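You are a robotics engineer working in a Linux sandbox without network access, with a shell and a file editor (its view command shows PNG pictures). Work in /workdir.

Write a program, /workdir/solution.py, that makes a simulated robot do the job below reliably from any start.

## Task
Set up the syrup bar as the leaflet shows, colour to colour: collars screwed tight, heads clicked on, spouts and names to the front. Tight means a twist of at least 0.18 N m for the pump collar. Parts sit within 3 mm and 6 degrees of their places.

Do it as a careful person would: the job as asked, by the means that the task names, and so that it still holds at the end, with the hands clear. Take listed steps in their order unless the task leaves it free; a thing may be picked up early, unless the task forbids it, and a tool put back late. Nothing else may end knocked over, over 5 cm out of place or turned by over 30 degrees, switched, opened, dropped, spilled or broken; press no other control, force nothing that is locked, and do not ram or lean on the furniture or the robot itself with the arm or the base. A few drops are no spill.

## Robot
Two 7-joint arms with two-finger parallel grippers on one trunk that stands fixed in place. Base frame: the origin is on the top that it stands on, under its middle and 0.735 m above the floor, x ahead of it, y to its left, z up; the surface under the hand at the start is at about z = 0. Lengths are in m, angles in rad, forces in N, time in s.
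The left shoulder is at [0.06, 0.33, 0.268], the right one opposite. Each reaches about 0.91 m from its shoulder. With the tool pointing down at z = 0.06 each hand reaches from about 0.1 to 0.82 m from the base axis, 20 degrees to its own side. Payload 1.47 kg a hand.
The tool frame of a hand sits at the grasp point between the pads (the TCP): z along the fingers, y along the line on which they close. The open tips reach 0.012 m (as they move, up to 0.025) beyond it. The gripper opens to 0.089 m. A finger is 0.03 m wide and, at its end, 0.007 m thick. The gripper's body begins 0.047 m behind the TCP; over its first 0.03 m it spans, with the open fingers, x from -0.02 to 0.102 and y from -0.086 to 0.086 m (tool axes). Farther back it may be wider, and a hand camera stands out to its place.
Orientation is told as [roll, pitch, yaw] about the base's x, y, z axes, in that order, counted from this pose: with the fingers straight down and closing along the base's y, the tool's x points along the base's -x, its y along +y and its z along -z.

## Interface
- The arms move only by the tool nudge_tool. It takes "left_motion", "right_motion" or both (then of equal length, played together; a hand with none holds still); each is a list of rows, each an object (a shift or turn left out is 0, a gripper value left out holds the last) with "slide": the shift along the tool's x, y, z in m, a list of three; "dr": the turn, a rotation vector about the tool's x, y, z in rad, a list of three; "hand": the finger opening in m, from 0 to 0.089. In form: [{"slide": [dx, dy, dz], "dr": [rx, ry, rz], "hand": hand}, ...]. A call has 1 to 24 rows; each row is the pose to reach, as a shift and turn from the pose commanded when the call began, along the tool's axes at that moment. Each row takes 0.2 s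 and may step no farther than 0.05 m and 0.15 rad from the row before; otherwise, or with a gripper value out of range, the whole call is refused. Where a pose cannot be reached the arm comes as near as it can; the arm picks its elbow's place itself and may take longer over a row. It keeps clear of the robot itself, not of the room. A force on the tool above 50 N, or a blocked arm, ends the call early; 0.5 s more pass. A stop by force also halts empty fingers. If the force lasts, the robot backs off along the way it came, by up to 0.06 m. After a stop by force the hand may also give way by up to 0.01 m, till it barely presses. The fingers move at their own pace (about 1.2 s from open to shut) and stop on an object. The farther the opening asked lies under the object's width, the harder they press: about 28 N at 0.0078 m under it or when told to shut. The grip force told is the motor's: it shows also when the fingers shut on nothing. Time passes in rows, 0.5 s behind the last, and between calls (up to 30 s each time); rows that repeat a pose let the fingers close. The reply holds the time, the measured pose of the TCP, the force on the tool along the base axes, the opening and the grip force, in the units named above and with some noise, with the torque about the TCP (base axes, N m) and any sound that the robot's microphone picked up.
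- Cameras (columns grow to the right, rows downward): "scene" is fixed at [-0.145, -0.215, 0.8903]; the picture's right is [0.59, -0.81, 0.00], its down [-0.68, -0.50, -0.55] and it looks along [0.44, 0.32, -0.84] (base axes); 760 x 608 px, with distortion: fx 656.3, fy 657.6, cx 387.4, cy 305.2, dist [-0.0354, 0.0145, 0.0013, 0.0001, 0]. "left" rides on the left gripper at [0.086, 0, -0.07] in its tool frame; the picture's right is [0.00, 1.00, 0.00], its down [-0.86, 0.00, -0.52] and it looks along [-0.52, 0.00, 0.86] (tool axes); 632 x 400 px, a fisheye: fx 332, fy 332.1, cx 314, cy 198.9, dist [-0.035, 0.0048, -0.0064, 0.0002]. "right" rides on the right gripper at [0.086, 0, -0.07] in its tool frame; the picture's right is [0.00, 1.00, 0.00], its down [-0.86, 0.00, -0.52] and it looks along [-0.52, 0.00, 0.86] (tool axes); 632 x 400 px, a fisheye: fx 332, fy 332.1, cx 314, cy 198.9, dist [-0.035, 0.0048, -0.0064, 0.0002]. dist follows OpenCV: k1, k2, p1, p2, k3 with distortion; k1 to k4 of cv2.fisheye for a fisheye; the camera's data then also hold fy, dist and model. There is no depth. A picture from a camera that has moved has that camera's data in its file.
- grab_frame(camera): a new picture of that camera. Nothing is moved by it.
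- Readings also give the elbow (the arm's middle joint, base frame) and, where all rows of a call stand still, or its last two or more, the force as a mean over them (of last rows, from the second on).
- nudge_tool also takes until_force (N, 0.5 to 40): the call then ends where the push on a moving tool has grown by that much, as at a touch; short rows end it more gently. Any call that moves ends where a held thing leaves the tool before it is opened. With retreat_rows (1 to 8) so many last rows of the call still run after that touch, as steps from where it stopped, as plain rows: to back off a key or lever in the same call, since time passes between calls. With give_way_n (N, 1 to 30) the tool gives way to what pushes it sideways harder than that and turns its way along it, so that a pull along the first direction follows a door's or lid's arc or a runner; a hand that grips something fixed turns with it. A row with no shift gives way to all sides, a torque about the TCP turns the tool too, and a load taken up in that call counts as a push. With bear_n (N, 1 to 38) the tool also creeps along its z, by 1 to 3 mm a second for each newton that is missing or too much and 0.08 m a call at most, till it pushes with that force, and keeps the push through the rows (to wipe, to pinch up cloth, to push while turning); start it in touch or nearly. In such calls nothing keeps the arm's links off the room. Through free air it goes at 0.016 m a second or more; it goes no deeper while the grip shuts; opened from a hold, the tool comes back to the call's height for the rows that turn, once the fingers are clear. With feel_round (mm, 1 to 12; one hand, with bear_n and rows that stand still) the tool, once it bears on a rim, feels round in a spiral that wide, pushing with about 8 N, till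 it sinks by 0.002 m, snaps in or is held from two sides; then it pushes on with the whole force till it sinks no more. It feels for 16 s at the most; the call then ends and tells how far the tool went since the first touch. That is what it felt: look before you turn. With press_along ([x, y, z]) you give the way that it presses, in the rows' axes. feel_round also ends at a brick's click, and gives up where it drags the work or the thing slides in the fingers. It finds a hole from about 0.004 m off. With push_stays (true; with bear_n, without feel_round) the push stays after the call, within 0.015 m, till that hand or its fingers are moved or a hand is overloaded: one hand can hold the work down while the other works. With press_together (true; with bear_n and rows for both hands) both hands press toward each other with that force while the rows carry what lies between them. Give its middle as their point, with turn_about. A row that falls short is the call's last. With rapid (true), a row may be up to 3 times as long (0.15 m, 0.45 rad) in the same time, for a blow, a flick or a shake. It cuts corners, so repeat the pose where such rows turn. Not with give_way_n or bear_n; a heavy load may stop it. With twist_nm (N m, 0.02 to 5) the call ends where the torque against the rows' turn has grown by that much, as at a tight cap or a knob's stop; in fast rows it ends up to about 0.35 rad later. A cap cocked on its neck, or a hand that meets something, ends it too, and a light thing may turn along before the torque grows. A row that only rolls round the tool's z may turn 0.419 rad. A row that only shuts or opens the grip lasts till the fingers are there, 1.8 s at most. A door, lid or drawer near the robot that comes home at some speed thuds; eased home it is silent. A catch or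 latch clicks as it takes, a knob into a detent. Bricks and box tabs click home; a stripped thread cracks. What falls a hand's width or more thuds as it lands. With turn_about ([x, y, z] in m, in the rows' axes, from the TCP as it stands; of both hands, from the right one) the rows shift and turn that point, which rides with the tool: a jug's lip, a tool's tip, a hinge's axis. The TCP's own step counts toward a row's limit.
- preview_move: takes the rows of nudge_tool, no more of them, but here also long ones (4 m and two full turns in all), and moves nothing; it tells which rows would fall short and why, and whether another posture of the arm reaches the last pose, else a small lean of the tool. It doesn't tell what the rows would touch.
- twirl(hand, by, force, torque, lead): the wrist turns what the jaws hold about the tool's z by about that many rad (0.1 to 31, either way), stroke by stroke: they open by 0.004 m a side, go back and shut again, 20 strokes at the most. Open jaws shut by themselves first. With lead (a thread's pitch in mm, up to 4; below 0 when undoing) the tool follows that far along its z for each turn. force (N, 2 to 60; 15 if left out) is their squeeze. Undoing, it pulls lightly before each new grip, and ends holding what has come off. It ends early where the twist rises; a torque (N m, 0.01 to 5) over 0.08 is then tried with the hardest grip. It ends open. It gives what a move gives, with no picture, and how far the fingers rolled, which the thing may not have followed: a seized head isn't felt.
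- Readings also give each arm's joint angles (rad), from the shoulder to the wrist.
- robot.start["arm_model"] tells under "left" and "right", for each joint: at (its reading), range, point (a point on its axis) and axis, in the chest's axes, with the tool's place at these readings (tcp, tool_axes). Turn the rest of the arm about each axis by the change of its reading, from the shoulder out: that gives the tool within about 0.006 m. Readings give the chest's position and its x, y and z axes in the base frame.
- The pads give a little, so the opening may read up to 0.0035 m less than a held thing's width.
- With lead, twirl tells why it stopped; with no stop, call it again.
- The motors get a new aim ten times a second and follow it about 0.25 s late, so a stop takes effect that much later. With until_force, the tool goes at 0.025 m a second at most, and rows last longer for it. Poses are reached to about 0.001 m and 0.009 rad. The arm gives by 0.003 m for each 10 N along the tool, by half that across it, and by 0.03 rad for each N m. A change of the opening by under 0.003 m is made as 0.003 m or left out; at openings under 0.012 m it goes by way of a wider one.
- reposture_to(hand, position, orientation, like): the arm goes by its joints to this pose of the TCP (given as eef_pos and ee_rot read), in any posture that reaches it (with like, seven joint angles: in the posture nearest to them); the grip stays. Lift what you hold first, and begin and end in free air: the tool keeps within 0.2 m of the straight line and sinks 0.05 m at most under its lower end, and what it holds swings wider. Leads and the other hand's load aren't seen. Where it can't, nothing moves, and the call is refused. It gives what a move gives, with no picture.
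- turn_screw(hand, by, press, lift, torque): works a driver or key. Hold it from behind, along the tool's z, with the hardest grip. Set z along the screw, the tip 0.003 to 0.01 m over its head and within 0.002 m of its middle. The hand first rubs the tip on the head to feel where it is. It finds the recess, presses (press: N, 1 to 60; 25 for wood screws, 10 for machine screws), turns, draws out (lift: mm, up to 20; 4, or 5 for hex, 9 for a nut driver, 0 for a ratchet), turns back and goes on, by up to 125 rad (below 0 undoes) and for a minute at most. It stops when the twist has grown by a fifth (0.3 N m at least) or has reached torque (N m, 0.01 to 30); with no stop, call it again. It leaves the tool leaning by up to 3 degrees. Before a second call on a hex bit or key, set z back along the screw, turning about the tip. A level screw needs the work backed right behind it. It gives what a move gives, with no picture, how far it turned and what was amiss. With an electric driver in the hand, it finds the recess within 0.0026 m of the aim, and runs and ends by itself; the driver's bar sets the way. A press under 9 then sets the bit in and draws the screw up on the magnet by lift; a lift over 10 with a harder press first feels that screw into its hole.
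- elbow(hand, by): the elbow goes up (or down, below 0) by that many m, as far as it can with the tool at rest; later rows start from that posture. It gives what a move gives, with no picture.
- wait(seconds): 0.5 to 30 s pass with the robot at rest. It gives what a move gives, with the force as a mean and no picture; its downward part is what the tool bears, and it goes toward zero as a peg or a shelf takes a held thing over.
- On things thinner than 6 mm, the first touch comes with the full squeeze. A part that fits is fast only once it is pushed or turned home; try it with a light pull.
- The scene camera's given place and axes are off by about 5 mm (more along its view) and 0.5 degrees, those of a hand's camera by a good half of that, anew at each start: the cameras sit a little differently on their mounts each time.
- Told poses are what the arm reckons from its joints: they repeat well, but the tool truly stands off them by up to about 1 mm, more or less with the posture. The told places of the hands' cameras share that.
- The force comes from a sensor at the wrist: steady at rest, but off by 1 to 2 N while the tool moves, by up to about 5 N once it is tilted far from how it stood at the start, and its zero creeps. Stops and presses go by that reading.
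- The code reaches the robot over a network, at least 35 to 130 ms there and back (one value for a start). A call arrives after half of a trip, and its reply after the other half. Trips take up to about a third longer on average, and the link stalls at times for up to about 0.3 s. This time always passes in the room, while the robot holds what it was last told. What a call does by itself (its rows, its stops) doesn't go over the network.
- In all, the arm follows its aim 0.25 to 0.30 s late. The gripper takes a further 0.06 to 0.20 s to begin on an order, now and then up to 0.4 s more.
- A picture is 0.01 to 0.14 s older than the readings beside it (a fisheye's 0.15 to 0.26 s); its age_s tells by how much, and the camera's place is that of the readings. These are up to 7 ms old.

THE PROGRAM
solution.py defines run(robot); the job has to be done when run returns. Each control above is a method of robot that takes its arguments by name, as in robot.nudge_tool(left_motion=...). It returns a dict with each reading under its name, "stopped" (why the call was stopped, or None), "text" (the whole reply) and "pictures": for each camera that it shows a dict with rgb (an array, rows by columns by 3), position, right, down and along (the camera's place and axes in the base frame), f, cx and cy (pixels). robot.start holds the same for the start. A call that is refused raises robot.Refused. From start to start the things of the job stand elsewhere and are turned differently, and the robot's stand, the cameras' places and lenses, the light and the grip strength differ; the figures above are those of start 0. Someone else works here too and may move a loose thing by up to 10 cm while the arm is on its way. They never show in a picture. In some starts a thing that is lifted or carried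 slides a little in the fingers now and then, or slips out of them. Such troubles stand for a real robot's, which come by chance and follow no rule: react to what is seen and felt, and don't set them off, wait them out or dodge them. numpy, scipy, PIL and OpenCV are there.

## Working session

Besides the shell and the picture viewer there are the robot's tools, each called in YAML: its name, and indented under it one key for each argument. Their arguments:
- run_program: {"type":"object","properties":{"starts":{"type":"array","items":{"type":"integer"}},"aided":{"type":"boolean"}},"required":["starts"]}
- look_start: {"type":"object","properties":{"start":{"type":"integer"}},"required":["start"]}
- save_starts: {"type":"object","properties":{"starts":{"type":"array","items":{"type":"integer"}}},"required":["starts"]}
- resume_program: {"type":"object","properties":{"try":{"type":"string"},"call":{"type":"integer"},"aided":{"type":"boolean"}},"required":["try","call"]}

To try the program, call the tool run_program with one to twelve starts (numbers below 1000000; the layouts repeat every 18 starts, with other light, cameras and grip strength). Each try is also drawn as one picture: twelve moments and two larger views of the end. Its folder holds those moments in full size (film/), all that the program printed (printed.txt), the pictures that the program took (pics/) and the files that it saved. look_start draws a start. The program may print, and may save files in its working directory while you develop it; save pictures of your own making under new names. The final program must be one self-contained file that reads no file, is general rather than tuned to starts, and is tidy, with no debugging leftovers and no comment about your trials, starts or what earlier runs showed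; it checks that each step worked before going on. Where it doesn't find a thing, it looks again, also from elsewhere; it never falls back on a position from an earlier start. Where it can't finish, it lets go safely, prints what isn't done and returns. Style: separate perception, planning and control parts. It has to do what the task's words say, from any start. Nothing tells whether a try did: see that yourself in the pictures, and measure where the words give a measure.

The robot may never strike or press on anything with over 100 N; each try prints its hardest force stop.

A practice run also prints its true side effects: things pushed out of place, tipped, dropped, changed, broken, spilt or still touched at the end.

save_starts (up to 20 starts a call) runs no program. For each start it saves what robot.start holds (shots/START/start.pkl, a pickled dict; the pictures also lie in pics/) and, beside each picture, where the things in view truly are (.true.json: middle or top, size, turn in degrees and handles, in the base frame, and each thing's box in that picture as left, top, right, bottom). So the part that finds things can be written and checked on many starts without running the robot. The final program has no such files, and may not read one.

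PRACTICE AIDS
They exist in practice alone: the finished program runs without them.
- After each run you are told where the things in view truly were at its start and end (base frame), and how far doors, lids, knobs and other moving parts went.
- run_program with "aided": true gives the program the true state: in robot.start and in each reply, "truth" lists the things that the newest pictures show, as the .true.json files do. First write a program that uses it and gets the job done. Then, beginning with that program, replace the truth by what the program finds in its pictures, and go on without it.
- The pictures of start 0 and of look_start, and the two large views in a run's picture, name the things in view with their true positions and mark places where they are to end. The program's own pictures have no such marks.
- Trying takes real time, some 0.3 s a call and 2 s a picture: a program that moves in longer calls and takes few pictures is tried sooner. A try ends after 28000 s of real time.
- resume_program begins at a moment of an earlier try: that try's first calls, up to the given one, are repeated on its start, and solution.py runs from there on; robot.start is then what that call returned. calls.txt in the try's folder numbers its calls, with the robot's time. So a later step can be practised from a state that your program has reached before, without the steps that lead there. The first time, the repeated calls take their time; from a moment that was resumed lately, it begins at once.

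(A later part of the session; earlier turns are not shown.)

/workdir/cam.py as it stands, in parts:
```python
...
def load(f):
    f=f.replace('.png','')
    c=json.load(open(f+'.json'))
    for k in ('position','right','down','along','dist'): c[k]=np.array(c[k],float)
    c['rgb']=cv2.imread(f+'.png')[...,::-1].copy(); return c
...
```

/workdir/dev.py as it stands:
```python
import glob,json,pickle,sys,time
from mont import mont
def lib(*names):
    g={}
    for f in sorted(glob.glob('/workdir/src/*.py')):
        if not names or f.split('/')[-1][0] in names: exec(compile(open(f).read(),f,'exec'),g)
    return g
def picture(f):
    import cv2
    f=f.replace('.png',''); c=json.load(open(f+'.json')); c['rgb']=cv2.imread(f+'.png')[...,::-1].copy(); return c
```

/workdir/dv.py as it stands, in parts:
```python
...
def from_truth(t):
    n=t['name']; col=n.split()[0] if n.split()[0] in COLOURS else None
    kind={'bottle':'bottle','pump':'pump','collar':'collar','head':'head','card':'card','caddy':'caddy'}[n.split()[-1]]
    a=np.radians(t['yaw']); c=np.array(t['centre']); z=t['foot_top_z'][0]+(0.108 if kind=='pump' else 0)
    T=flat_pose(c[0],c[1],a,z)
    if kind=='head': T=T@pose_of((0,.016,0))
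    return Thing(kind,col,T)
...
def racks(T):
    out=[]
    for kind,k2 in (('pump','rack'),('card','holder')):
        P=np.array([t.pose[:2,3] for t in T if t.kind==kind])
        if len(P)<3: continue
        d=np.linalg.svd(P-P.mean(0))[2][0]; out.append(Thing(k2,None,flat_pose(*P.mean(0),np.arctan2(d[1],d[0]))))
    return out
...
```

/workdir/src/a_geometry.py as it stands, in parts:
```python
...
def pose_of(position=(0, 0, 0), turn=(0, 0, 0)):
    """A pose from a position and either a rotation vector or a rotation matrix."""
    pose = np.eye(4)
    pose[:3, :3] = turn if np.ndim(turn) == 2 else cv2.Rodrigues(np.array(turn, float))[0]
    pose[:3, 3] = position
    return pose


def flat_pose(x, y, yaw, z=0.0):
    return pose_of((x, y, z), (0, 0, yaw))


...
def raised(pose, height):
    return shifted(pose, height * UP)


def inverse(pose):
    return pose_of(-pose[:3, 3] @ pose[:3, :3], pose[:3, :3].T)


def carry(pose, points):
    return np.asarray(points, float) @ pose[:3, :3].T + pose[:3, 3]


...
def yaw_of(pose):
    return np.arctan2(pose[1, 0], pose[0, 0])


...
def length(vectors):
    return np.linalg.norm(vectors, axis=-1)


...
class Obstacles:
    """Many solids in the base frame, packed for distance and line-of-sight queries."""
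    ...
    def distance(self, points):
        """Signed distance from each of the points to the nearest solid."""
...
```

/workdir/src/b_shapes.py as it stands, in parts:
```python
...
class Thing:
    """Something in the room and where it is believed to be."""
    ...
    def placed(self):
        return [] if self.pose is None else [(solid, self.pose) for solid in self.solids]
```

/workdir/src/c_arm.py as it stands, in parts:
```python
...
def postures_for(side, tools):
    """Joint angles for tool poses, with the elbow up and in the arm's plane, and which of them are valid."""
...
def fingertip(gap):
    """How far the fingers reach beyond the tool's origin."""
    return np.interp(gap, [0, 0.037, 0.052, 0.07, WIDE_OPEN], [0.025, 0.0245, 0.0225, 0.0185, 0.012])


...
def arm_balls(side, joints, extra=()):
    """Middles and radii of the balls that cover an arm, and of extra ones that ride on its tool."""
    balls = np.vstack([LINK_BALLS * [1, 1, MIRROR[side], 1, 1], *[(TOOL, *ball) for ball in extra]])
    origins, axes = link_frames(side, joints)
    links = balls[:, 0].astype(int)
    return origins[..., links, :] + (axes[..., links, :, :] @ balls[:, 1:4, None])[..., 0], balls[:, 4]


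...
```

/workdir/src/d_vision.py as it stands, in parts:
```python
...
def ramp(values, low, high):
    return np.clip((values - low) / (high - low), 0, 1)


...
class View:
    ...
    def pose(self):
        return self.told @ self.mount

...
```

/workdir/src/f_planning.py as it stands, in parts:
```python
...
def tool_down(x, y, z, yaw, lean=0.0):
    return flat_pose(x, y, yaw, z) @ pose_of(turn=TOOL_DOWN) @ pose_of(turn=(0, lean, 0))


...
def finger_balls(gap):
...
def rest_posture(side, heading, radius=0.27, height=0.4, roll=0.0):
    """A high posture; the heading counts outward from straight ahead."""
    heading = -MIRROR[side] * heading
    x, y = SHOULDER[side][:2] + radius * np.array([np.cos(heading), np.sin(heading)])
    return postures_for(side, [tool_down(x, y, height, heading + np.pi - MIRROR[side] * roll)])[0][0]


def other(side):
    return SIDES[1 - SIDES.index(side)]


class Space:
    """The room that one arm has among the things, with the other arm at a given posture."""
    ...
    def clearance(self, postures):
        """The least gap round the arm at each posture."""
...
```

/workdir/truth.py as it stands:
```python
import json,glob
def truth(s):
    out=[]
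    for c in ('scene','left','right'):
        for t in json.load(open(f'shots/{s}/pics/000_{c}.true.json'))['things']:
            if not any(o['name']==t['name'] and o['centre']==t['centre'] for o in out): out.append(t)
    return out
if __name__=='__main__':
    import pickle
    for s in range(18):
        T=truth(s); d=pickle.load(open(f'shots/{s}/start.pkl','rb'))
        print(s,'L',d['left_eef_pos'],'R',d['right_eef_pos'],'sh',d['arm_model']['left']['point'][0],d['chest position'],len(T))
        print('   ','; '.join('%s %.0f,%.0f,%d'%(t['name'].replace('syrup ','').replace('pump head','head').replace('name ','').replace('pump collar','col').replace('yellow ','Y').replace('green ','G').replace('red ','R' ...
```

View /workdir/start0/pics/000_scene.png

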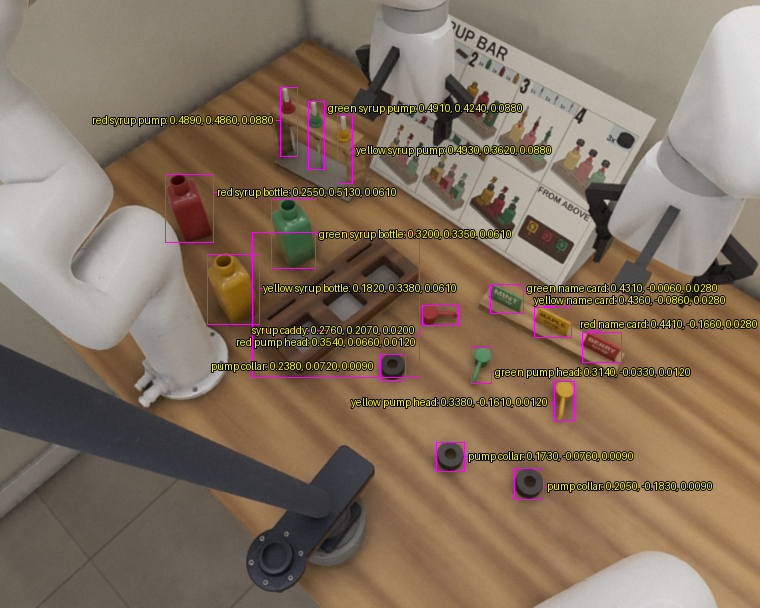

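```bash
cd /workdir; python3 truth.py; cat mont.py; cat mkroom.py; ls runs/011; ls runs/011/pics | head; cat runs/011/calls.txt | tail -5
```

```text
0 L [0.4261, 0.1809, 0.2978] R [0.3503, -0.1753, 0.3314] sh [0.06, 0.33, 0.0] [-0.0001, 0.0001, 0.268] 16
    Ybottle 182,338,73; Rbottle 255,513,59; Gbottle 320,335,160; caddy 276,207,170; Ycard 436,-86,-86; Rcard 441,-166,-86; Gcard 431,-6,-86; col 238,72,-92; col 173,-76,101; col 205,-183,-81; Yhead 338,-161,-68; Rhead 354,66,37; Ghead 314,-33,-76; Ypump 493,362,-88; Rpump 489,486,-88; Gpump 491,424,-88
1 L [0.3885, 0.0427, 0.3083] R [0.359, -0.2921, 0.3343] sh [0.06, 0.33, 0.0] [-0.0, -0.0, 0.268] 16
    Ybottle 203,105,69; Rbottle 303,540,-64; Gbottle 174,267,-148; caddy 326,101,-90; Ycard 448,-200,-88; Rcard 451,-280,-88; Gcard 445,-120,-88; col 136,-44,57; col 127,-144,-92; col 145,-246,-105; Yhead 238,-156,-43; Rhead 215,-86,-115; Ghead 362,-191,-81; Ypump 436,286,-93; Rpump 442,409,-93; Gpump 439,347,-93
2 L [0.3816, 0.0867, 0.2914] R [0.4049, -0.3435, 0.2641] sh [0.06, 0.33, 0.0] [0.0, 0.0, 0.2679] 16
    Ybottle 155,143,3; Rbottle 273,535,-171; Gbottle 142,18,-22; caddy 338,53,-177; Ycard 465,-197,-91; Rcard 463,-277,-91; Gcard 467,-117,-91; col 169,-54,-76; col 239,-87,-91; col 164,-158,-84; Yhead 345,-265,36; Rhead 315,-61,-85; Ghead 316,-183,-82; Ypump 293,206,-57; Rpump 225,310,-57; Gpump 259,258,-57
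3 L [0.4492, 0.1111, 0.2725] R [0.3903, -0.2484, 0.3308] sh [0.06, 0.33, 0.0] [0.0001, 0.0001, 0.2679] 16
    Ybottle 196,308,-9; Rbottle 278,513,-34; Gbottle 211,151,81; caddy 417,164,-82; Ycard 423,-155,-96; Rcard 415,-234,-96; Gcard 432,-75,-96; col 243,16,-16; col 170,-27,99; col 160,-149,-104; Yhead 280,-96,-21; Rhead 331,-29,-108; Ghead 351,-103,-82; Ypump 401,359,-110; Rpump 444,476,-110; Gpump 423,418,-110
4 L [0.4202, 0.1933, 0.2934] R [0.4331, -0.1631, 0.2764] sh [0.06, 0.33, 0.0] [-0.0, 0.0001, 0.268] 16
    Ybottle 422,602,156; Rbottle 619,404,-95; Gbottle 189,397,-146; caddy 285,177,-132; Ycard 447,-113,-105; Rcard 427,-190,-105; Gcard 467,-35,-105; col 244,-21,81; col 163,-42,33; col 180,-113,-60; Yhead 301,-204,-92; Rhead 315,-35,-98; Ghead 348,-120,-60; Ypump 409,351,-88; Rpump 404,475,-88; Gpump 406,413,-88
5 L [0.4608, 0.0431, 0.2307] R [0.3513, -0.3012, 0.3529] sh [0.06, 0.33, 0.0] [0.0, 0.0, 0.268] 16
    Ybottle 266,473,-173; Rbottle 383,509,25; Gbottle 163,-51,-8; caddy 262,148,169; Ycard 474,-219,-111; Rcard 445,-293,-111; Gcard 503,-144,-111; col 312,-97,-99; col 172,-143,-40; col 170,-221,-125; Yhead 284,-236,-80; Rhead 382,-11,177; Ghead 292,-165,-94; Ypump 401,292,-64; Rpump 348,404,-64; Gpump 375,348,-64
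6 L [0.4324, 0.164, 0.2536] R [0.3432, -0.1883, 0.3433] sh [0.06, 0.33, 0.0] [0.0001, -0.0, 0.2679] 16
    Ybottle 214,212,-67; Rbottle 370,649,130; Gbottle 230,94,8; caddy 386,177,-86; Ycard 440,-103,-97; Rcard 430,-182,-97; Gcard 450,-23,-97; col 214,19,-99; col 216,-62,-76; col 271,-181,88; Yhead 256,-125,-86; Rhead 354,-7,-86; Ghead 299,-70,-80; Ypump 469,396,-99; Rpump 489,519,-99; Gpump 479,457,-99
7 L [0.3673, 0.1382, 0.3073] R [0.3605, -0.1531, 0.3398] sh [0.06, 0.33, 0.0] [0.0, -0.0001, 0.2678] 16
    Ybottle 68,465,132; Rbottle 277,338,-45; Gbottle 348,609,-79; caddy 232,178,-172; Ycard 395,-65,-91; Rcard 395,-145,-91; Gcard 396,15,-91; col 213,52,-113; col 205,-44,-80; col 133,-44,-79; Yhead 178,-181,-89; Rhead 307,13,-107; Ghead 317,-125,-108; Ypump 403,315,-94; Rpump 412,439,-94; Gpump 408,377,-94
8 L [0.3619, 0.1497, 0.3151] R [0.3736, -0.1185, 0.3133] sh [0.06, 0.33, 0.0] [-0.0001, 0.0, 0.2679] 16
    Ybottle 143,459,160; Rbottle 225,263,141; Gbottle 548,451,142; caddy 259,145,9; Ycard 395,-41,-79; Rcard 410,-120,-79; Gcard 380,37,-79; col 162,24,-63; col 116,-62,-56; col 192,-97,91; Yhead 284,-142,-119; Rhead 310,-10,-65; Ghead 305,-70,-98; Ypump 345,434,-83; Rpump 330,557,-83; Gpump 338,495,-83
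9 L [0.4599, 0.0525, 0.231] R [0.3874, -0.2526, 0.3114] sh [0.06, 0.33, 0.0] [-0.0, -0.0001, 0.268] 16
    Ybottle 397,5,-120; Rbottle 348,92,30; Gbottle 296,557,-105; caddy 167,83,105; Ycard 443,-165,-93; Rcard 439,-245,-93; Gcard 447,-85,-93; col 304,-18,-103; col 182,-160,-97; col 193,-261,167; Yhead 285,-232,-102; Rhead 225,-88,-88; Ghead 310,-82,-99; Ypump 451,224,-89; Rpump 448,348,-89; Gpump 449,286,-89
10 L [0.3667, 0.2829, 0.3232] R [0.4535, -0.0895, 0.2787] sh [0.06, 0.33, 0.0] [-0.0001, -0.0002, 0.268] 16
    Ybottle 162,457,-175; Rbottle 172,629,-72; Gbottle 434,134,50; caddy 328,317,180; Ycard 467,-92,-89; Rcard 469,-172,-89; Gcard 466,-12,-89; col 162,162,-55; col 236,54,-92; col 181,-48,-70; Yhead 272,-61,12; Rhead 348,81,-79; Ghead 346,16,-77; Ypump 349,431,-99; Rpump 368,553,-99; Gpump 359,492,-99
11 L [0.3638, 0.145, 0.3458] R [0.368, -0.1343, 0.3452] sh [0.06, 0.33, 0.0] [0.0001, -0.0001, 0.2679] 16
    Ybottle 205,355,58; Rbottle 462,459,98; Gbottle 149,543,-122; caddy 294,169,172; Ycard 437,-81,-77; Rcard 454,-159,-77; Gcard 419,-3,-77; col 256,31,63; col 140,-56,-124; col 229,-199,-80; Yhead 337,-213,-54; Rhead 270,-51,-133; Ghead 354,-83,-113; Ypump 375,333,-83; Rpump 361,456,-83; Gpump 368,394,-83
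12 L [0.4502, 0.1076, 0.285] R [0.4184, -0.2793, 0.3155] sh [0.06, 0.33, 0.0] [-0.0, -0.0001, 0.2681] 16
    Ybottle 138,88,-113; Rbottle 111,198,-52; Gbottle 227,312,49; caddy 322,123,-79; Ycard 389,-143,-93; Rcard 385,-223,-93; Gcard 394,-64,-93; col 192,-32,-109; col 84,-64,-84; col 73,-131,-52; Yhead 184,-118,-90; Rhead 265,-79,-42; Ghead 261,-177,-111; Ypump 341,360,-101; Rpump 364,482,-101; Gpump 352,421,-101
13 L [0.4609, 0.0416, 0.231] R [0.4201, -0.31, 0.2693] sh [0.06, 0.33, 0.0] [-0.0, -0.0, 0.268] 16
    Ybottle 173,236,159; Rbottle 558,338,87; Gbottle 370,178,133; caddy 320,38,9; Ycard 419,-199,-91; Rcard 417,-279,-91; Gcard 421,-119,-91; col 123,13,-95; col 183,-165,-128; col 201,-293,-131; Yhead 348,-262,-106; Rhead 352,-99,-94; Ghead 239,-96,-65; Ypump 401,267,-110; Rpump 443,384,-110; Gpump 422,325,-110
14 L [0.4816, 0.114, 0.2763] R [0.3909, -0.2478, 0.2952] sh [0.06, 0.33, 0.0] [-0.0002, 0.0001, 0.268] 16
    Ybottle 223,363,-1; Rbottle 119,173,-153; Gbottle 271,586,128; caddy 313,180,126; Ycard 421,-127,-87; Rcard 425,-207,-87; Gcard 418,-47,-87; col 118,90,-101; col 203,-91,-75; col 271,-208,-118; Yhead 348,-164,127; Rhead 181,-12,-170; Ghead 276,-59,-67; Ypump 368,392,-85; Rpump 357,515,-85; Gpump 362,454,-85
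15 L [0.4084, 0.2177, 0.3014] R [0.3847, -0.0744, 0.3265] sh [0.06, 0.33, 0.0] [-0.0001, 0.0, 0.2679] 16
    Ybottle 263,367,-1; Rbottle 200,541,-102; Gbottle 412,627,28; caddy 319,216,-18; Ycard 448,-33,-78; Rcard 464,-111,-78; Gcard 432,45,-78; col 224,26,-77; col 116,32,-86; col 160,-110,-59; Yhead 263,-49,-67; Rhead 324,68,-94; Ghead 356,-55,-109; Ypump 353,416,-90; Rpump 352,540,-90; Gpump 352,478,-90
16 L [0.3633, 0.1461, 0.3189] R [0.4183, -0.2583, 0.2577] sh [0.06, 0.33, 0.0] [0.0001, -0.0002, 0.2681] 16
    Ybottle 318,468,-37; Rbottle 233,477,-43; Gbottle 205,201,-159; caddy 347,163,-88; Ycard 428,-124,-103; Rcard 410,-202,-103; Gcard 445,-46,-103; col 163,14,-69; col 170,-52,-10; col 214,-192,-121; Yhead 293,-159,-75; Rhead 331,-31,-115; Ghead 235,-73,-119; Ypump 429,349,-120; Rpump 491,456,-120; Gpump 460,402,-120
17 L [0.4237, 0.1859, 0.2527] R [0.4408, -0.1413, 0.2827] sh [0.06, 0.33, 0.0] [-0.0001, -0.0001, 0.268] 16
    Ybottle 156,506,29; Rbottle 564,444,-3; Gbottle 397,316,96; caddy 313,190,173; Ycard 435,-99,-85; Rcard 443,-179,-85; Gcard 428,-20,-85; col 222,46,155; col 133,25,173; col 183,-74,-73; Yhead 277,-29,-111; Rhead 414,61,-107; Ghead 300,36,-103; Ypump 386,464,-86; Rpump 377,588,-86; Gpump 382,526,-86
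import cv2,numpy as np,sys
def mont(fs,out,cols=3,flip=True,scale=1):
    ims=[]
    for f in fs:
        i=cv2.imread(f) if isinstance(f,str) else f
        if flip and i.shape[0]==400: i=i[::-1,::-1].copy()
        if isinstance(f,str): cv2.putText(i,f.split('/')[-1],(5,i.shape[0]-8),0,0.5,(255,255,0),1)
        ims.append(i)
    h,w=ims[0].shape[:2]
    ims=[cv2.resize(i,(int(w*scale),int(h*scale)),interpolation=cv2.INTER_AREA if scale<1 else cv2.INTER_CUBIC) for i in ims]
    while len(ims)%cols: ims.append(ims[0]*0)
    cv2.imwrite(out,np.vstack([np.hstack(ims[i:i+cols]) for i in range(0,len(ims),cols)]))
if __name__=='__main__': mont(sys.argv[3:],'v/a.png',int(sys.argv[1]),True,float(sys.argv[2]))
from dv import *
out={}
for s in range(18):
    V=startviews(s); L=Thing('leaflet')
    sc,L.pose=best_match(L,V,[],[flat_pose(x,y,a) for x in np.arange(.38,.6,.08) for y in np.arange(-.04,.3,.08) for a in np.radians(np.arange(-110,-69,4))],.048)
    adjust([L],V[1:],[],(.02,.02,0,0,0,.1),(),(6,4))
    W=[find_wall(V,[L],a) for a in (0,np.pi/2)]
    if W[1] is None: W[1]=flat_pose(0,.74,np.radians(5))
    out[s]=[L.pose]+W
pickle.dump(out,open('room.pkl','wb'))ls: cannot access 'runs/011': No such file or directory
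ls: cannot access 'runs/011/pics': No such file or directory
cat: runs/011/calls.txt: No such file or directory
```

```bash
cd /workdir; ls runs runs/*/ | head -80; cat t9.py; cat > e12.py <<'E'
from dv import *
from truth import truth
ROOM=pickle.load(open('room.pkl','rb'))
def seat(caddy,kind,i):
    z=dict(bottle=.014,pump=.136,collar=.123,head=.167,card=.024)[kind]
    return caddy.pose@pose_of((PLACES[i],SLOT_Y if kind=='card' else POCKET_Y,z))
for s in map(int,sys.argv[1:]):
    T=[from_truth(t) for t in truth(s)]; A=T+racks(T)+[Thing(k,None,p) for k,p in zip(('leaflet','wall','wall'),ROOM[s])]
    caddy=[t for t in T if t.kind=='caddy'][0]
    for kind in list(GRIPS)[:-1]:
        P=[t for t in T if t.kind==kind]; P.sort(key=lambda t:COLOURS.index(t.colour) if t.colour else 0)
        for i,p in enumerate(P): p.pose=seat(caddy,kind,i)
    P=[t for t in T if t.kind=='card']; P.sort(key=lambda t:COLOURS.index(t.colour))
    grip=GRIPS['card']; print('start',s,caddy.pose[:2,3],np.degrees(yaw_of(caddy.pose)))
    for i,p in enumerate(P):
        for side in SIDES:
            sp=Space(side,[t for t in A if t is not p],rest_posture(other(side),.8),finger_balls(.058)); out=''
            for y in (np.pi/2,-np.pi/2):
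                out+=' |'
                for lean in (-.8,-.6,-.45,-.3,-.15,0,.3,.45,.6,.8):
                    g=tool_down(0,0,.037,y,lean)@pose_of((0,0,-grip.depth))
                    q,ok=postures_for(side,[seat(caddy,'card',i)@g])
                    out+=' %4s'%('%d'%(sp.clearance(q)[0]*1000) if ok[0] else 'x')
            print(i,side[0],out)
E
python3 e12.py 0 2 4 16
```

```text
runs:
002_start0
003_start3
004_start3
005_start3
006_start1
007_start16
008_start16
009_start16
010_start16
011_start16

runs/002_start0/:
calls.txt
film
film.png
pics
printed.txt
solution.py

runs/003_start3/:
calls.txt
film
film.png
pics
printed.txt
solution.py

runs/004_start3/:
calls.txt
film
film.png
pics
printed.txt
solution.py

runs/005_start3/:
calls.txt
film
film.png
pics
printed.txt
solution.py

runs/006_start1/:
calls.txt
film
film.png
log.pkl
pics
printed.txt
solution.py

runs/007_start16/:
calls.txt
film
film.png
pics
printed.txt
solution.py

runs/008_start16/:
calls.txt
film
film.png
pics
printed.txt
solution.py

runs/009_start16/:
calls.txt
film
film.png
pics
printed.txt
solution.py

runs/010_start16/:
calls.txt
film
def txt(r): return [l for l in r['text'].split('\n') if not l.startswith(('left_','right_','chest','time','stops so')) and 'joints allow' not in l]
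def run(robot):
    b=Bot(robot); h='right'; b.pic('scene')
    cy=b.T('syrup caddy')[1]
    for i,c in enumerate(COL):
        p,a=b.T(c+' name card'); R=Rof([0,-.45,a+np.pi/2]); g=np.array([*p[:2],.042])-R[:,2]*.0145
        b.toz(h,.28,gap=.066); repR(b,h,[*g[:2],.26],R); b.toz(h,g[2]+.04); b.pic(h); b.toz(h,g[2],step=.01,until_force=5); b.show(h,'at'); b.grip(h,[0,.049,.0505][i]); b.show(h,'grip')
        b.toz(h,.28); b.show(h,'up'); b.pic(h); print(b.truth[c+' name card'])
        R=Rof([0,-.45,cy+np.pi/2]); g=np.array([*b.spot(i,-.038),.04+.037])-R[:,2]*.0145
        repR(b,h,[*g[:2],.28],R); b.toz(h,g[2]+.006); b.show(h,'hover'); b.pic(h); b.pic('scene'); tr(b,c+' name card')
        b.toz(h,g[2]-.035,step=.005,until_force=3); b.show(h,'down'); print(g); b.pic(h); tr(b,c+' name card')
        b.grip(h,.066); b.dz(h,.04); b.pic(h); tr(b,c+' name card')
    b.toz(h,.33);rep(b,h,[.3,-.3,.35],2.); b.pic('scene')
start 0 [0.28 0.21] 170.0
0 l  |    7    8    9    4  -10  -22  -26  -34  -33  -33 |  -33  -33  -34  -26  -27  -22  -28  -21  -24  -13
0 r  |    x    x    x    4  -10  -22  -26  -34  -33  -33 |  -33  -33  -34  -26  -27  -22    x    x    x    x
1 l  |    7    8    9    4  -10  -22  -26  -34  -33  -33 |  -33  -33  -34  -26  -27  -22  -28  -21  -24  -13
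1 r  |    x    x    x    4  -10  -22  -26  -34  -33  -33 |  -33  -33  -34  -26    x    x    x    x    x    x
2 l  |    7    x    x    x    x    x    x  -34  -33  -33 |  -33  -33  -34    x    x    x    x    x    x  -13
2 r  |    x    x    x  -25  -22  -28  -26  -34    x  -33 |    x    x    x    x    x    x    x    x    x    x
start 2 [0.34 0.05] -177.0
0 l  |    7    8    9    4  -10  -22  -26  -34  -33  -33 |  -33  -33  -34  -26  -27  -22  -28  -21  -24  -13
0 r  |    7    8    9    4  -10  -22  -26  -34  -33  -33 |  -33  -33  -34  -26  -27  -22  -28  -21  -24  -13
1 l  |  -19  -14  -17  -20  -11  -22  -26  -34  -33  -33 |  -33  -33  -34  -26  -27  -22  -28  -21  -24  -19
1 r  |  -19  -14  -17  -20  -11  -22  -26  -34  -33  -33 |  -33  -33  -34  -26  -27  -22  -28  -21  -24  -19
2 l  |  -18   -1   -5   -5  -10  -22  -26  -34    x    x |  -33  -33  -34  -26  -27  -22  -28  -21  -24  -18
2 r  |  -18   -1   -5   -5  -10  -22  -26  -34  -33  -33 |  -33  -33  -34  -26  -27  -22  -28  -21  -24    x
start 4 [0.28 0.18] -132.0
0 l  |    x    x    x    x  -10  -22    x    x    x    x |  -33  -33  -34  -26  -27  -22    x    x    x    x
0 r  |    x  -55  -28    1  -10  -22  -26  -34  -33  -33 |  -33  -33  -34  -26  -27  -22  -28  -28  -55    x
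1 l  |    x    x    x    x    x    x    x    x    x    x |  -33  -33  -34  -26  -27  -22    x    x    x    x
1 r  |  -95  -74  -54  -24  -10  -22  -26  -34  -33  -33 |  -33  -33  -34  -26  -27  -22  -28  -54  -74  -95
2 l  |    x    x    x    x    x    x    x    x    x    x |  -33  -33  -34  -26  -27  -22    x    x    x    x
2 r  |  -71  -85  -78  -40  -10  -22  -26  -34  -33  -33 |  -33  -33  -34  -26  -27  -22  -40  -78  -85  -71
start 16 [0.35 0.16] -88.0
0 l  |    x    x    x    x  -10  -22    x    x    x    x |  -33  -33  -34  -26  -27  -22    x    x    x    x
0 r  |  -76  -65  -31    4  -10  -22  -26  -34  -33    x |    x  -33  -34  -26  -27  -22  -28  -31  -65  -76
1 l  |    7    8    9    4  -10  -22  -26  -34    x    x |  -33  -33  -34  -26  -27  -22  -28  -21  -24  -13
1 r  |    0    1    9    4  -10  -22  -26  -34  -33  -33 |  -33  -33  -34  -26  -27  -22  -28  -21  -24  -13
2 l  |    7    8    9    4  -10  -22  -26  -34  -33  -33 |  -33  -33  -34  -26  -27  -22  -28  -21  -24  -13
2 r  |    7    8    9    4  -10  -22  -26  -34  -33  -33 |  -33  -33  -34  -26  -27  -22  -28  -21  -24  -13
```

```bash
cd /workdir; cat > src/f_planning.py <<'E'


# ======================================================================================
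# Planning: grasps, clearances and paths
# ======================================================================================

class Grip(NamedTuple):
    height: float       # of the pinch, on the part's axis
    depth: float        # of the pinch, beyond the tool's origin
    floor: float        # the fingertips stay above this
    width: float
    opening: float
    squeeze: float      # the opening asked for to hold it
    yaws: tuple         # of the tool about the part's axis
    leans: tuple        # of the tool about the closing line, best first; below 0 lowers the camera
    fits: tuple         # the yaws at which the part fits its seat
    entry: float        # height above its seat at which it may first touch


ROUND = tuple(np.arange(12) * np.pi / 6)
SQUARE = ROUND[::3]
ACROSS = (np.pi / 2, -np.pi / 2)
GRIPS = {
    'bottle': Grip(0.082, 0.013, 0.05, 0.0495, 0.076, 0.0, SQUARE, (0, -0.25, 0.25, -0.45, 0.45, -0.65, 0.65), SQUARE, 0.026),
    'pump': Grip(0.011, 0.019, 0.0045, 0.0147, 0.035, 0.0, ROUND, (0, -0.25, 0.25, -0.45), ROUND, 0.108),
    'collar': Grip(0.009, 0.017, 0.002, 0.037, 0.056, 0.0, ROUND, (0, -0.25, 0.25, -0.45), ROUND, 0.052),
    'head': Grip(0.021, 0.007, 0.003, 0.0255, 0.045, 0.0, tuple(np.outer((1, 0.8, 1.2), ACROSS).flat),
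                 (0, -0.25, 0.25, -0.45), (0,), 0.013),
    'card': Grip(0.039, 0.0165, 0.02, 0.052, 0.064, 0.0505, ACROSS, (-0.45, -0.35, -0.6, -0.27, -0.8, 1.0, 1.15), (0,), 0.016),
}
OVER_ALL = 0.215        # nothing on the table but the leaflet is this high
ROOMY = 0.015           # more clearance than this earns nothing
SWEEP = np.array([0.5, 0.5, 0.3, 0.3, 0.2, 0.2, 0.08])      # about how far a radian of each joint moves the hand


def tool_down(x, y, z, yaw, lean=0.0):
    return flat_pose(x, y, yaw, z) @ pose_of(turn=TOOL_DOWN) @ pose_of(turn=(0, lean, 0))


def grasps_of(kind):
    """Tool poses in a part's frame, each with a price for being less handy."""
    grip = GRIPS[kind]
    for yaw, (rank, lean) in itertools.product(grip.yaws, enumerate(grip.leans)):
        dip = (fingertip(grip.width) - grip.depth) * np.cos(lean) + 0.015 * abs(np.sin(lean))
        yield tool_down(0, 0, max(grip.height, grip.floor + dip), yaw, lean) @ pose_of((0, 0, -grip.depth)), 0.25 * rank


def finger_balls(gap):
    tip = fingertip(gap)
    return [(x, sign * (gap / 2 + out), tip - back, radius) for sign in (-1, 1)
            for xs, out, back, radius in (((-0.011, 0, 0.011), 0.004, 0.0045, 0.0045), ((-0.011, 0.011), 0.004, 0.014, 0.005),
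                                          ((-0.007, 0.007), 0.008, 0.028, 0.009), ((-0.007, 0.007), 0.008, 0.043, 0.009),
                                          ((0,), 0.019, 0.064, 0.017), ((0,), 0.022, 0.085, 0.02))
            for x in xs]


def load_balls(thing, in_hand):
    """Balls in the tool's frame that cover a held part."""
    balls = []
    for solid in thing.solids:
        radius = length(solid.half[:2]) if solid.corner < solid.half[0] else solid.half[0]
        balls += [(*carry(in_hand @ solid.frame, (0, 0, z)), radius)
                  for z in np.linspace(-1, 1, 5) * max(solid.half[2] - radius / 2, 0)]
    return balls


def column(tool, balls):
    """Tool poses on the way straight up from this one, until the riding balls pass over everything."""
    balls = np.array(balls)
    rise = max(OVER_ALL - (carry(tool, balls[:, :3])[:, 2] - balls[:, 3]).min(), 0.04)
    return [raised(tool, share * rise) for share in (0, 0.08, 0.2, 0.4, 0.7, 1)]


def other(side):
    return SIDES[1 - SIDES.index(side)]


def high_posture(side, heading, radius, height, roll=0.0):
    """A posture with the tool pointing down; the heading counts outward from straight ahead."""
    heading = -MIRROR[side] * heading
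    x, y = SHOULDER[side][:2] + radius * np.array([np.cos(heading), np.sin(heading)])
    return postures_for(side, [tool_down(x, y, height, heading + np.pi - MIRROR[side] * roll)])[0][0]


PARKS = {side: [high_posture(side, heading, radius, 0.42, roll) for heading in (0.8, 1.3, 0.3, 1.8, 2.3, -0.2)
                for radius, roll in ((0.3, 0), (0.42, 0), (0.3, 1.5), (0.2, 1.5))] for side in SIDES}


def gaps_between(middles, radii, balls):
    """For balls at an array of places, the gap to the nearest of a list of fixed balls."""
    return (cdist(middles.reshape(-1, 3), balls[:, :3]) - balls[:, 3]).min(1).reshape(middles.shape[:-1]) - radii


class Space:
    """The room that one arm has among the things, the mast and the other arm."""

    def __init__(self, side, things, riding, idle=None):
        """riding: balls of the fingers and their load; idle: the other arm's posture, if it is settled."""
        self.side, self.riding = side, riding
        self.obstacles = Obstacles([placed for thing in things for placed in thing.placed()])
        balls = np.column_stack(arm_balls(other(side), np.zeros(7) if idle is None else idle, finger_balls(WIDE_OPEN)))
        self.bodies = np.vstack([balls[:6] if idle is None else balls, MAST_BALLS])
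        self.links = np.concatenate([LINK_BALLS[:, 0], np.full(len(riding), TOOL + 1)])

    def from_bodies(self, postures):
        middles, radii = arm_balls(self.side, postures, self.riding)
        return gaps_between(middles, radii, self.bodies)[:, self.links >= 2].min(1) - 0.012

    def clearance(self, postures, floor=0.0):
        """The least gap round the arm at each posture. Down at the table the fingers need less room."""
        middles, radii = arm_balls(self.side, postures, self.riding)
        low, far, fingers = self.links <= 2, self.links >= 5, self.links > TOOL
        things = np.minimum(self.obstacles.distance(middles), middles[..., 2] - floor) - radii
        things -= np.select([self.links < TOOL, self.links == TOOL], [0.01, 0.002], 0.0)
        if not floor:
            things[:, fingers] = 4 * (self.obstacles.distance(middles[:, fingers]) - radii[fingers])
        itself = length(middles[:, far, None] - middles[:, None, low]) - radii[far, None] - radii[low] - 0.02
        return np.min([things[:, self.links > 2].min(1), itself.min((1, 2)), self.from_bodies(postures)], axis=0)

    def rate(self, columns):
        """For lists of tool poses: the postures along each and its price, which is inf where it is not clear."""
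        columns = np.asarray(columns)
        joints, valid = postures_for(self.side, columns.reshape(-1, 4, 4))
        joints, valid = joints.reshape(*columns.shape[:2], 7), valid.reshape(columns.shape[:2]).all(1)
        valid &= np.abs(np.diff(joints, axis=1)).max((1, 2), initial=0) < 1.0
        gap = np.full(len(columns), -1.0)
        if valid.any():
            gap[valid] = self.clearance(joints[valid].reshape(-1, 7)).reshape(valid.sum(), -1).min(1)
        price = (2 * (1 - np.minimum(gap / ROOMY, 1)) + 2 * ramp(np.abs(joints[..., 6]).max(1), 2.0, 2.9) ** 2
                 + ramp(joints[..., 3].max(1), 2.9, 3.15) + 0.6 * ramp(-joints[..., 3].min(1), -1.9, -0.7)
                 + ramp(np.abs(joints[..., 4]).max(1), 0.8, 2.0))
        return joints, np.where(gap > 0, price, np.inf)

    def path(self, start, goal):
        """Postures that lead from start to goal high over the table, or None."""
        floor = OVER_ALL - 0.02
        needed = min(ROOMY, *(self.clearance(np.array([start, goal]), floor) - 0.003))
        routes = [[goal]]
        for radius, height in ((0.42, 0.42), (0.3, 0.42), (0.2, 0.42), (0.2, 0.32), (0.3, 0.5), (0.16, 0.5)):
            bent = high_posture(self.side, 0, radius, height) * [0, 1, 1, 1, 1, 1, 0]
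            leave, arrive = (bent + end * [1, 0, 0, 0, 0, 0, 1] for end in (start, goal))
            routes += [[(leave + arrive) / 2, goal], [leave, goal], [arrive, goal], [leave, arrive, goal]]
        for route in routes:
            legs = list(zip([start] + route, route))
            swept = np.vstack([np.linspace(a, b, 2 + int(np.abs(b - a) @ SWEEP / 0.012)) for a, b in legs])
            if self.clearance(swept, floor).min() >= needed:
                return [stop for a, b in legs for stop in np.linspace(a, b, 2 + int(np.abs(b - a)[:6].max()))[1:]]
        return None


def parks_for(side, postures, things, riding, idle):
    """Postures of the other arm that leave room for these of this arm, the best first."""
    parks = [idle] + list(itertools.compress(PARKS[other(side)], Space(
        other(side), things, finger_balls(WIDE_OPEN)).clearance(np.array(PARKS[other(side)])) > ROOMY))
    room = np.minimum([Space(side, [], riding, park).from_bodies(postures).min() for park in parks], 0.05).round(3)
    return [parks[k] for k in np.argsort(-room, kind='stable') if room[k] > 0]


def plan_travel(side, postures, things, riding, now):
    """Paths for the other arm to make way and for this arm to reach the last of the postures, or None."""
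    idle = other(side)
    for park in parks_for(side, postures, things, riding, now[idle]):
        away = [] if park is now[idle] else Space(idle, things, finger_balls(WIDE_OPEN), now[side]).path(now[idle], park)
        there = None if away is None else Space(side, things, riding, park).path(now[side], postures[-1])
        if there:
            return away, there
    return None


class Reach(NamedTuple):
    price: float
    side: str
    choice: int             # which of the tool poses on offer
    postures: np.ndarray    # from the tool pose up to where the arm travels


def reaches(tools, things, fingers, loads, sides=SIDES):
    """The ways to get to any of the tool poses from above, the cheapest first; loads has balls for each pose."""
    found = []
    for side in sides:
        postures, prices = Space(side, things, fingers).rate([column(tool, fingers + load) for tool, load in zip(tools, loads)])
        found += [Reach(prices[k], side, k, postures[k]) for k in np.flatnonzero(np.isfinite(prices))]
    return sorted(found, key=lambda reach: reach.price)


def plan_grasps(part, seat, things, now):
    """Yields a side and a grasp with which the part can both be picked up and put on its seat, the best first."""
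    grip = GRIPS[part.kind]
    things, fingers = [thing for thing in things if thing is not part], finger_balls(grip.opening)
    grasps, handiness = zip(*grasps_of(part.kind))
    loads = [load_balls(part, inverse(grasp)) for grasp in grasps]
    picks = reaches([part.pose @ grasp for grasp in grasps], things, fingers, loads)
    puts = reaches([seat @ grasp for grasp in grasps], things, fingers, loads)
    pairs = [(pick.price + put.price + handiness[pick.choice], pick, put) for pick in picks for put in puts
             if pick.side == put.side and any(np.allclose(flat_pose(0, 0, fit) @ grasps[pick.choice], grasps[put.choice])
                                              for fit in grip.fits)]
    for price, pick, put in sorted(pairs, key=lambda pair: pair[0]):
        if all(parks_for(pick.side, reach.postures, things, fingers, now[other(pick.side)]) for reach in (pick, put)):
            yield pick.side, grasps[pick.choice], price, pick, put
E
cat > e11.py <<'E'
from dv import *
from truth import truth
ROOM=pickle.load(open('room.pkl','rb'))
def seat(caddy,kind,i):
    z=dict(bottle=.014,pump=.136,collar=.129,head=.167,card=.024)[kind]
    return caddy.pose@pose_of((PLACES[i],SLOT_Y if kind=='card' else POCKET_Y,z))
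for s in map(int,sys.argv[1:]):
    T=[from_truth(t) for t in truth(s)]; A=T+racks(T)+[Thing(k,None,p) for k,p in zip(('leaflet','wall','wall'),ROOM[s])]
    caddy=[t for t in T if t.kind=='caddy'][0]; out=''; t0=time.time(); now={h:high_posture(h,0,.3,.4) for h in SIDES}
    for kind in GRIPS:
        P=[t for t in T if t.kind==kind]; P.sort(key=lambda t:COLOURS.index(t.colour) if t.colour else 0); out+=' |'
        for i,p in enumerate(P):
            tg=seat(caddy,kind,i); b=next(plan_grasps(p,tg,A,now),None)
            if b is None: out+=' FAIL'
            else:
                side,g,price,pick,put=b; lean=np.arcsin(g[2,0])
                out+=f' {side[0]}{price:.1f}'+(f'/{-lean:.2f}' if abs(-lean-GRIPS[kind].leans[0])>.01 else '')
                rest=[t for t in A if t is not p]
                for r,riding in ((pick,finger_balls(GRIPS[kind].opening)),(put,finger_balls(GRIPS[kind].width)+load_balls(p,inverse(g)))):
                    pl=plan_travel(side,r.postures,rest,riding,now)
                    if pl is None: out+='NOPATH'
                    elif pl[0]: now[other(side)]=pl[0][-1]; out+='p%.1f'%abs(pl[0][-1][0])
                    now[side]=r.postures[-1]
            p.pose=tg
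    print(s,round(time.time()-t0),out,flush=True)
E
export OMP_NUM_THREADS=1 OPENBLAS_NUM_THREADS=1; (python3 e11.py 0 1 2 3 4 5 6 7 8 > /tmp/a.txt 2>&1 &  python3 e11.py 9 10 11 12 13 14 15 16 17 > /tmp/b.txt 2>&1; wait); cat /tmp/a.txt /tmp/b.txt
```

```text
0 8  | FAIL l0.2 r1.3/-0.25p2.3 | l0.0p0.8 l0.1 l0.2/0.25 | l0.0 l0.0p1.3 l0.3/0.25p2.3 | l0.2 l0.0 l0.1 | l0.0/0.45 l0.5/0.45 FAIL
1 6  | l0.1 l0.0 r0.9/0.25p0.2 | l0.0p0.8 l0.0 l0.0 | l0.0 l0.0p1.8 l0.4/0.25p2.3 | l0.0 l0.0 r0.0p0.8 | r1.7/0.45p0.2 l0.9/0.45p0.8 l0.2/0.45
2 8  | r0.2p0.2 l0.0p0.8 l0.0 | l0.1 l0.2/0.25 l0.2/0.25 | l0.0 l0.0 l0.0p1.8 | r0.0p0.8 l0.3/0.25p0.8 r0.2p0.8 | l0.3/0.45p0.8 FAIL FAIL
3 7  | l0.9/0.45 l0.0 l0.4/0.25 | l0.0 l0.0 l0.1 | l0.0 l0.0 l0.0p1.8 | l0.0 l0.0 l0.1 | r0.8/0.45p0.3 l0.6/0.45p0.8 l0.2/0.45
4 9  | l0.0 l0.4 l0.8/0.45 | l0.0 l0.0 l0.0 | l0.0 l0.0 l0.0 | l0.2p0.8 l0.0 r0.0p0.8 | FAIL r0.8/0.45p0.2 r2.4/0.27p2.3
5 8  | l0.2/0.25 l0.0 r0.1p0.2 | l0.0p0.8 l0.0 l0.1 | l0.0 l0.0p1.8 l0.3p2.3 | l0.3 l0.0 r0.1p0.2 | FAIL l1.1/0.45p0.8 r4.7/0.27p0.2
6 7  | l0.7/0.25 l0.0 l0.0 | l0.0 l0.1 l0.0 | l0.0 l0.0 l0.1p0.8 | l0.0 l0.0 l0.0 | r0.6/0.45p0.8p2.3 r0.8/0.45 r0.2/0.45
7 8  | l1.2/0.45 l1.0 l0.7 | l0.0 l0.0 l0.2 | l0.0 l0.0 r0.0p2.3 | l0.1p2.3 l0.0 r0.0p2.3 | l0.6/0.45p0.8 r1.9/0.35p0.3 FAIL
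8 6  | l0.8/0.45 l0.6/0.25 l0.1 | l0.1 l0.0 l0.0 | r0.0p0.2 l0.0p0.8 l0.0p1.8 | r0.0p0.2 l0.0p0.8 l0.0 | l0.0/0.45 l0.1/0.45 l0.2/0.45
9 8  | l0.1 l0.0 l2.3/0.25 | l0.0 l0.0 l0.2/0.25 | l0.0 l0.0p1.8 l0.4/0.25p2.3 | r0.2/0.25p0.8 l0.0p0.8 r0.0p0.2 | l0.1/0.45p0.8 l0.3/0.45 l0.1/0.45
10 6  | l0.9/0.45 l0.0 l0.9 | l0.0 l0.0 l0.2/0.25 | l0.5/0.25 l0.0 l0.2/0.25 | l0.0 l0.0 l0.0 | l1.4/0.35 FAIL l0.6/0.45
11 7  | l1.0/0.45 l0.0 l1.0 | l0.0 l0.0 l0.0 | l0.0 l0.0 l0.3p2.3 | l0.3 l0.0 r0.0p0.8p0.2 | FAIL l0.5/0.45p0.8 r3.4/0.27p0.2
12 7  | l0.2 r0.7/0.25p0.8 r1.0/-0.25p0.3 | l0.0p0.8 l0.0 l0.0 | l0.0 l0.2/0.25 l0.0p0.8 | l0.0 l0.0 l0.1 | r0.6/0.45p0.8p0.2 l0.4/0.45p0.3 l0.2/0.45
13 7  | r0.3 l0.1p0.8 l0.0 | l0.0 l0.0 l0.0 | r1.4/0.25p0.8 l0.0p1.8 l0.4p0.2 | r0.0p0.8 r0.0 l0.0p0.8 | l0.3/0.45 l0.6/0.45 l0.3/0.45
14 9  | r1.1/-0.25p0.3 r1.1/0.25p0.2p0.3 l0.6p0.8 | l0.0 l0.0 l0.1 | r0.1p0.8 l0.0p0.8 l0.4/0.25 | r0.1p0.8 l0.0p0.8 l0.0 | l1.7/0.35 l0.3/0.45 l0.8/0.35
15 7  | l0.8/0.25 l0.2/0.25 l0.0 | l0.2/0.25 l0.0 l0.0 | l0.2/0.25 l0.2/0.25 l0.0p1.3 | l0.0 l0.0 l0.0 | l0.0/0.45 l0.1/0.45 l0.1/0.45
16 8  | l0.0 l0.2/0.25 r0.4p2.3 | l0.0p0.8 l0.1 l0.0 | l0.0 l0.0 l0.1p2.3 | l0.1 l0.0 l0.0 | r0.5/0.45p0.8p0.2 r0.6/0.45 r0.2/0.45
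17 7  | l0.4/0.25 l0.2 l0.5 | l0.0 l0.0 l0.0 | l0.0 l0.0 l0.1 | l0.0 l0.0 l0.0 | l0.0/0.45 l0.2/0.45p0.8 l2.8/0.80
```

```bash
cd /workdir; cat > e12.py <<'E'
from dv import *
from truth import truth
ROOM=pickle.load(open('room.pkl','rb'))
def seat(caddy,kind,i):
    z=dict(bottle=.014,pump=.136,collar=.123,head=.167,card=.024)[kind]
    return caddy.pose@pose_of((PLACES[i],SLOT_Y if kind=='card' else POCKET_Y,z))
def why(side,tool,A,fing,load):
    q,ok=postures_for(side,column(tool,fing+load))
    if not ok.all():
        k=np.flatnonzero(~ok)[0]; bad=np.flatnonzero((q[k]<=JOINT_RANGE[0]+JOINT_SPARE[0])|(q[k]>=JOINT_RANGE[1]-JOINT_SPARE[1])); return f'ik{k}q'+''.join(str(b+1) for b in bad)
    sp=Space(side,A,fing); m,r=arm_balls(side,q,fing); best=(9,'')
    for t in A:
        d=Obstacles(t.placed()).distance(m)-r-np.select([sp.links<TOOL,sp.links==TOOL],[.01,.002],0); d[:,sp.links<=2]=1; i,j=np.unravel_index(d.argmin(),d.shape)
        if d.min()<best[0]: best=(d.min(),f'{t.kind[:4]}L{sp.links[j]}')
    b=sp.from_bodies(q).min()
    if b<best[0]: best=(b,'body')
    c=sp.clearance(q).min()
    if c<best[0]-1e-6 and best[1][-1]!='9': best=(c,'self')
    pk=max(Space(side,[],fing,p).from_bodies(q).min() for p in PARKS[other(side)])
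    if pk<best[0]: best=(pk,'park')
    return f'{best[1]}{best[0]*1000:+.0f}'
for a in sys.argv[1:]:
    s,kind,i=a.split(','); s=int(s); i=int(i)
    T=[from_truth(t) for t in truth(s)]; A=T+racks(T)+[Thing(k,None,p) for k,p in zip(('leaflet','wall','wall'),ROOM[s])]
    caddy=[t for t in T if t.kind=='caddy'][0]
    for k in GRIPS:
        P=[t for t in T if t.kind==k]; P.sort(key=lambda t:COLOURS.index(t.colour) if t.colour else 0)
        if k==kind: break
        for j,p in enumerate(P): p.pose=seat(caddy,k,j)
    p=P[i]; grip=GRIPS[kind]; A.remove(p); print('==',a,caddy.pose[:2,3],np.degrees(yaw_of(caddy.pose)).round())
    for name,pose in (('pick',p.pose),('put',seat(caddy,kind,i))):
      for side in SIDES:
        R=[why(side,pose@g,A,finger_balls(grip.opening),load_balls(p,inverse(g))) for g,_ in grasps_of(kind)]
        n=len(grip.leans)
        for y in range(len(grip.yaws)):
            if kind=='card' and y==1: print('      ',R[y*n+5:y*n+n]); continue
            if name=='pick' or kind=='card': print('  ',name,side[0],' '.join(R[y*n:y*n+n]),end='' if kind=='card' else '\n')
E
python3 e12.py 0,bottle,0 0,card,2 2,card,1 2,card,2 4,card,0 5,card,0 7,card,2 10,card,1 11,card,0
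```

```text
== 0,bottle,0 [0.28 0.21] 170.0
   pick l ik0q4 ik0q4 ik0q4 ik0q4 self-26 ik0q4 self-16
   pick l ik0q4 ik0q4 ik0q24 bottL8.0-0 ik0q1246 bottL8.0-11 ik0q246
   pick l ik0q4 ik0q4 ik0q4 self-5 ik0q4 self-9 ik0q4
   pick l ik0q4 ik0q24 ik0q47 ik0q1246 ik0q7 ik0q246 ik0q7
   pick r ik0q7 ik0q7 ik0q47 ik0q7 ik0q47 ik5q7 ik0q47
   pick r ik4q4 ik5q4 ik4q4 ik5q4 ik4q4 ik5q4 ik2q4
   pick r ik4q4 ik0q4 body-23 ik0q4 body-27 ik0q4 body-26
   pick r ik4q4 ik4q4 ik5q4 ik4q4 ik5q4 ik2q4 ik5q4
== 0,card,2 [0.28 0.21] 170.0
   pick l cardL9.0+14 cardL9.0+14 cardL9.0+14 cardL9.0+14 cardL9.0+14 ik5q4 ik0q4       ['cardL9.0+14', 'cardL9.0+14']
   pick r cardL9.0+14 cardL9.0+14 cardL9.0+14 cardL9.0+14 cardL9.0+14 ik4q4 ik0q4       ['cardL9.0+14', 'ik0q']
   put l ik0q4 ik0q4 ik0q4 ik0q4 self-22 ik0q7 ik0q7       ['ik0q4', 'ik0q']
   put r ik0q ik4q4 ik0q4 ik5q4 ik0q4 ik2q57 self-75       ['ik0q47', 'ik0q47']
== 2,card,1 [0.34 0.05] -177.0
   pick l cardL9.0+14 ik5q4 cardL9.0+14 ik5q4 cardL9.0+14 ik0q4 ik0q4       ['cardL9.0+14', 'cardL9.0+14']
   pick r ik5q7 ik3q7 cardL9.0+14 ik2q7 ik2q4 ik0q7 ik0q7       ['ik2q7', 'ik0q6']
   put l rackL8.0-15 rackL8.0-17 rackL8.0-12 rackL8.0-18 rackL8.0-16 self-75 self-75       ['rackL8.0-37', 'ik0q']
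   put r rackL8.0-15 rackL8.0-17 rackL8.0-12 rackL8.0-18 ik5q4 self-75 self-75       ['ik0q4', 'ik0q4']
== 2,card,2 [0.34 0.05] -177.0
   pick l cardL9.0+14 cardL9.0+14 cardL9.0+14 cardL9.0+14 cardL9.0+14 ik0q4 ik0q4       ['cardL9.0+14', 'cardL9.0+14']
   pick r cardL9.0+14 cardL9.0+14 cardL9.0+14 cardL9.0+14 cardL9.0+14 ik5q4 ik0q4       ['cardL9.0+14', 'ik2q']
   put l rackL8.0-8 rackL8.0-6 rackL8.0-9 rackL8.0-3 self-26 ik0q7 ik0q7       ['self-38', 'ik2q']
   put r rackL8.0-8 rackL8.0-6 rackL8.0-9 rackL8.0-3 rackL8.0-14 self-75 self-75       ['ik5q4', 'ik0q4']
== 4,card,0 [0.28 0.18] -132.0
   pick l cardL9.0+13 cardL9.0+13 cardL9.0+13 cardL9.0+13 cardL9.0+13 ik0q4 ik0q4       ['cardL9.0+13', 'cardL9.0+13']
   pick r cardL9.0+13 cardL9.0+13 cardL9.0+13 cardL9.0+13 cardL9.0+13 wallL6.0-13 wallL6.0-32       ['cardL9.0+13', 'ik0q']
   put l ik0q4 ik0q4 ik0q4 ik0q4 ik0q4 ik0q7 ik0q7       ['ik0q4', 'ik1q']
   put r ik5q4 ik5q4 ik4q ik5q4 ik0q4 self-75 self-75       ['ik0q4', 'ik0q4']
== 5,card,0 [0.26 0.15] 169.0
   pick l cardL9.0+13 cardL9.0+13 cardL9.0+13 cardL9.0+13 cardL9.0+13 ik0q4 ik0q4       ['cardL9.0+13', 'cardL9.0+13']
   pick r cardL9.0+13 cardL9.0+13 cardL9.0+13 cardL9.0+13 cardL9.0+13 wallL6.0-48 wallL6.0-68       ['cardL9.0+13', 'ik2q']
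   put l rackL8.0-14 rackL8.0-11 rackL8.0-14 rackL8.0-8 rackL8.0-15 self-75 self-75       ['rackL8.0-33', 'rackL8.0-38']
   put r ik4q4 ik5q ik0q rackL8.0-8 ik0q4 self-75 ik0q7       ['ik0q47', 'ik0q47']
== 7,card,2 [0.23 0.18] -172.0
   pick l cardL9.0+14 cardL9.0+14 cardL9.0+14 cardL9.0+14 cardL9.0+14 leafL6.0-51 leafL6.0-53       ['cardL9.0+14', 'ik0q']
   pick r cardL9.0+14 cardL9.0+14 cardL9.0+14 cardL9.0+14 cardL9.0+14 leafL6.0-51 leafL6.0-54       ['cardL9.0+14', 'cardL9.0+14']
   put l ik0q246 ik0q24 ik0q246 ik0q24 ik0q4 ik0q7 ik0q7       ['ik0q4', 'ik0q4']
   put r park-38 park-33 ik4q4 park-29 ik0q self-75 ik1q7       ['ik0q47', 'ik0q47']
== 10,card,1 [0.33 0.32] 180.0
   pick l cardL9.0+14 cardL9.0+14 cardL9.0+14 cardL9.0+14 cardL9.0+14 ik0q4 ik0q4       ['cardL9.0+14', 'cardL9.0+14']
   pick r cardL9.0+14 cardL9.0+14 cardL9.0+14 cardL9.0+14 cardL9.0+14 ik0q7 ik0q7       ['cardL9.0+14', 'cardL9.0+14']
   put l rackL8.0-19 rackL8.0-20 rackL8.0-15 rackL8.0-19 self-28 self-75 ik0q7       ['rackL8.0-39', 'ik0q7']
   put r ik0q4 ik0q4 ik0q4 ik0q4 ik0q4 self-75 self-75       ['ik0q47', 'ik0q47']
== 11,card,0 [0.29 0.17] 172.0
   pick l cardL9.0+13 cardL9.0+13 cardL9.0+13 cardL9.0+13 cardL9.0+13 ik4q4 ik0q4       ['cardL9.0+13', 'cardL9.0+13']
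   pick r cardL9.0+13 cardL9.0+13 cardL9.0+13 cardL9.0+13 cardL9.0+13 ik0q7 ik0q4       ['cardL9.0+13', 'cardL9.0+13']
   put l rackL8.0-25 rackL8.0-21 rackL8.0-26 rackL8.0-16 rackL8.0-24 self-75 self-75       ['rackL8.0-27', 'rackL8.0-35']
   put r ik0q ik4q4 ik0q4 ik5q4 ik0q4 self-75 self-75       ['ik0q4', 'ik0q4']
```

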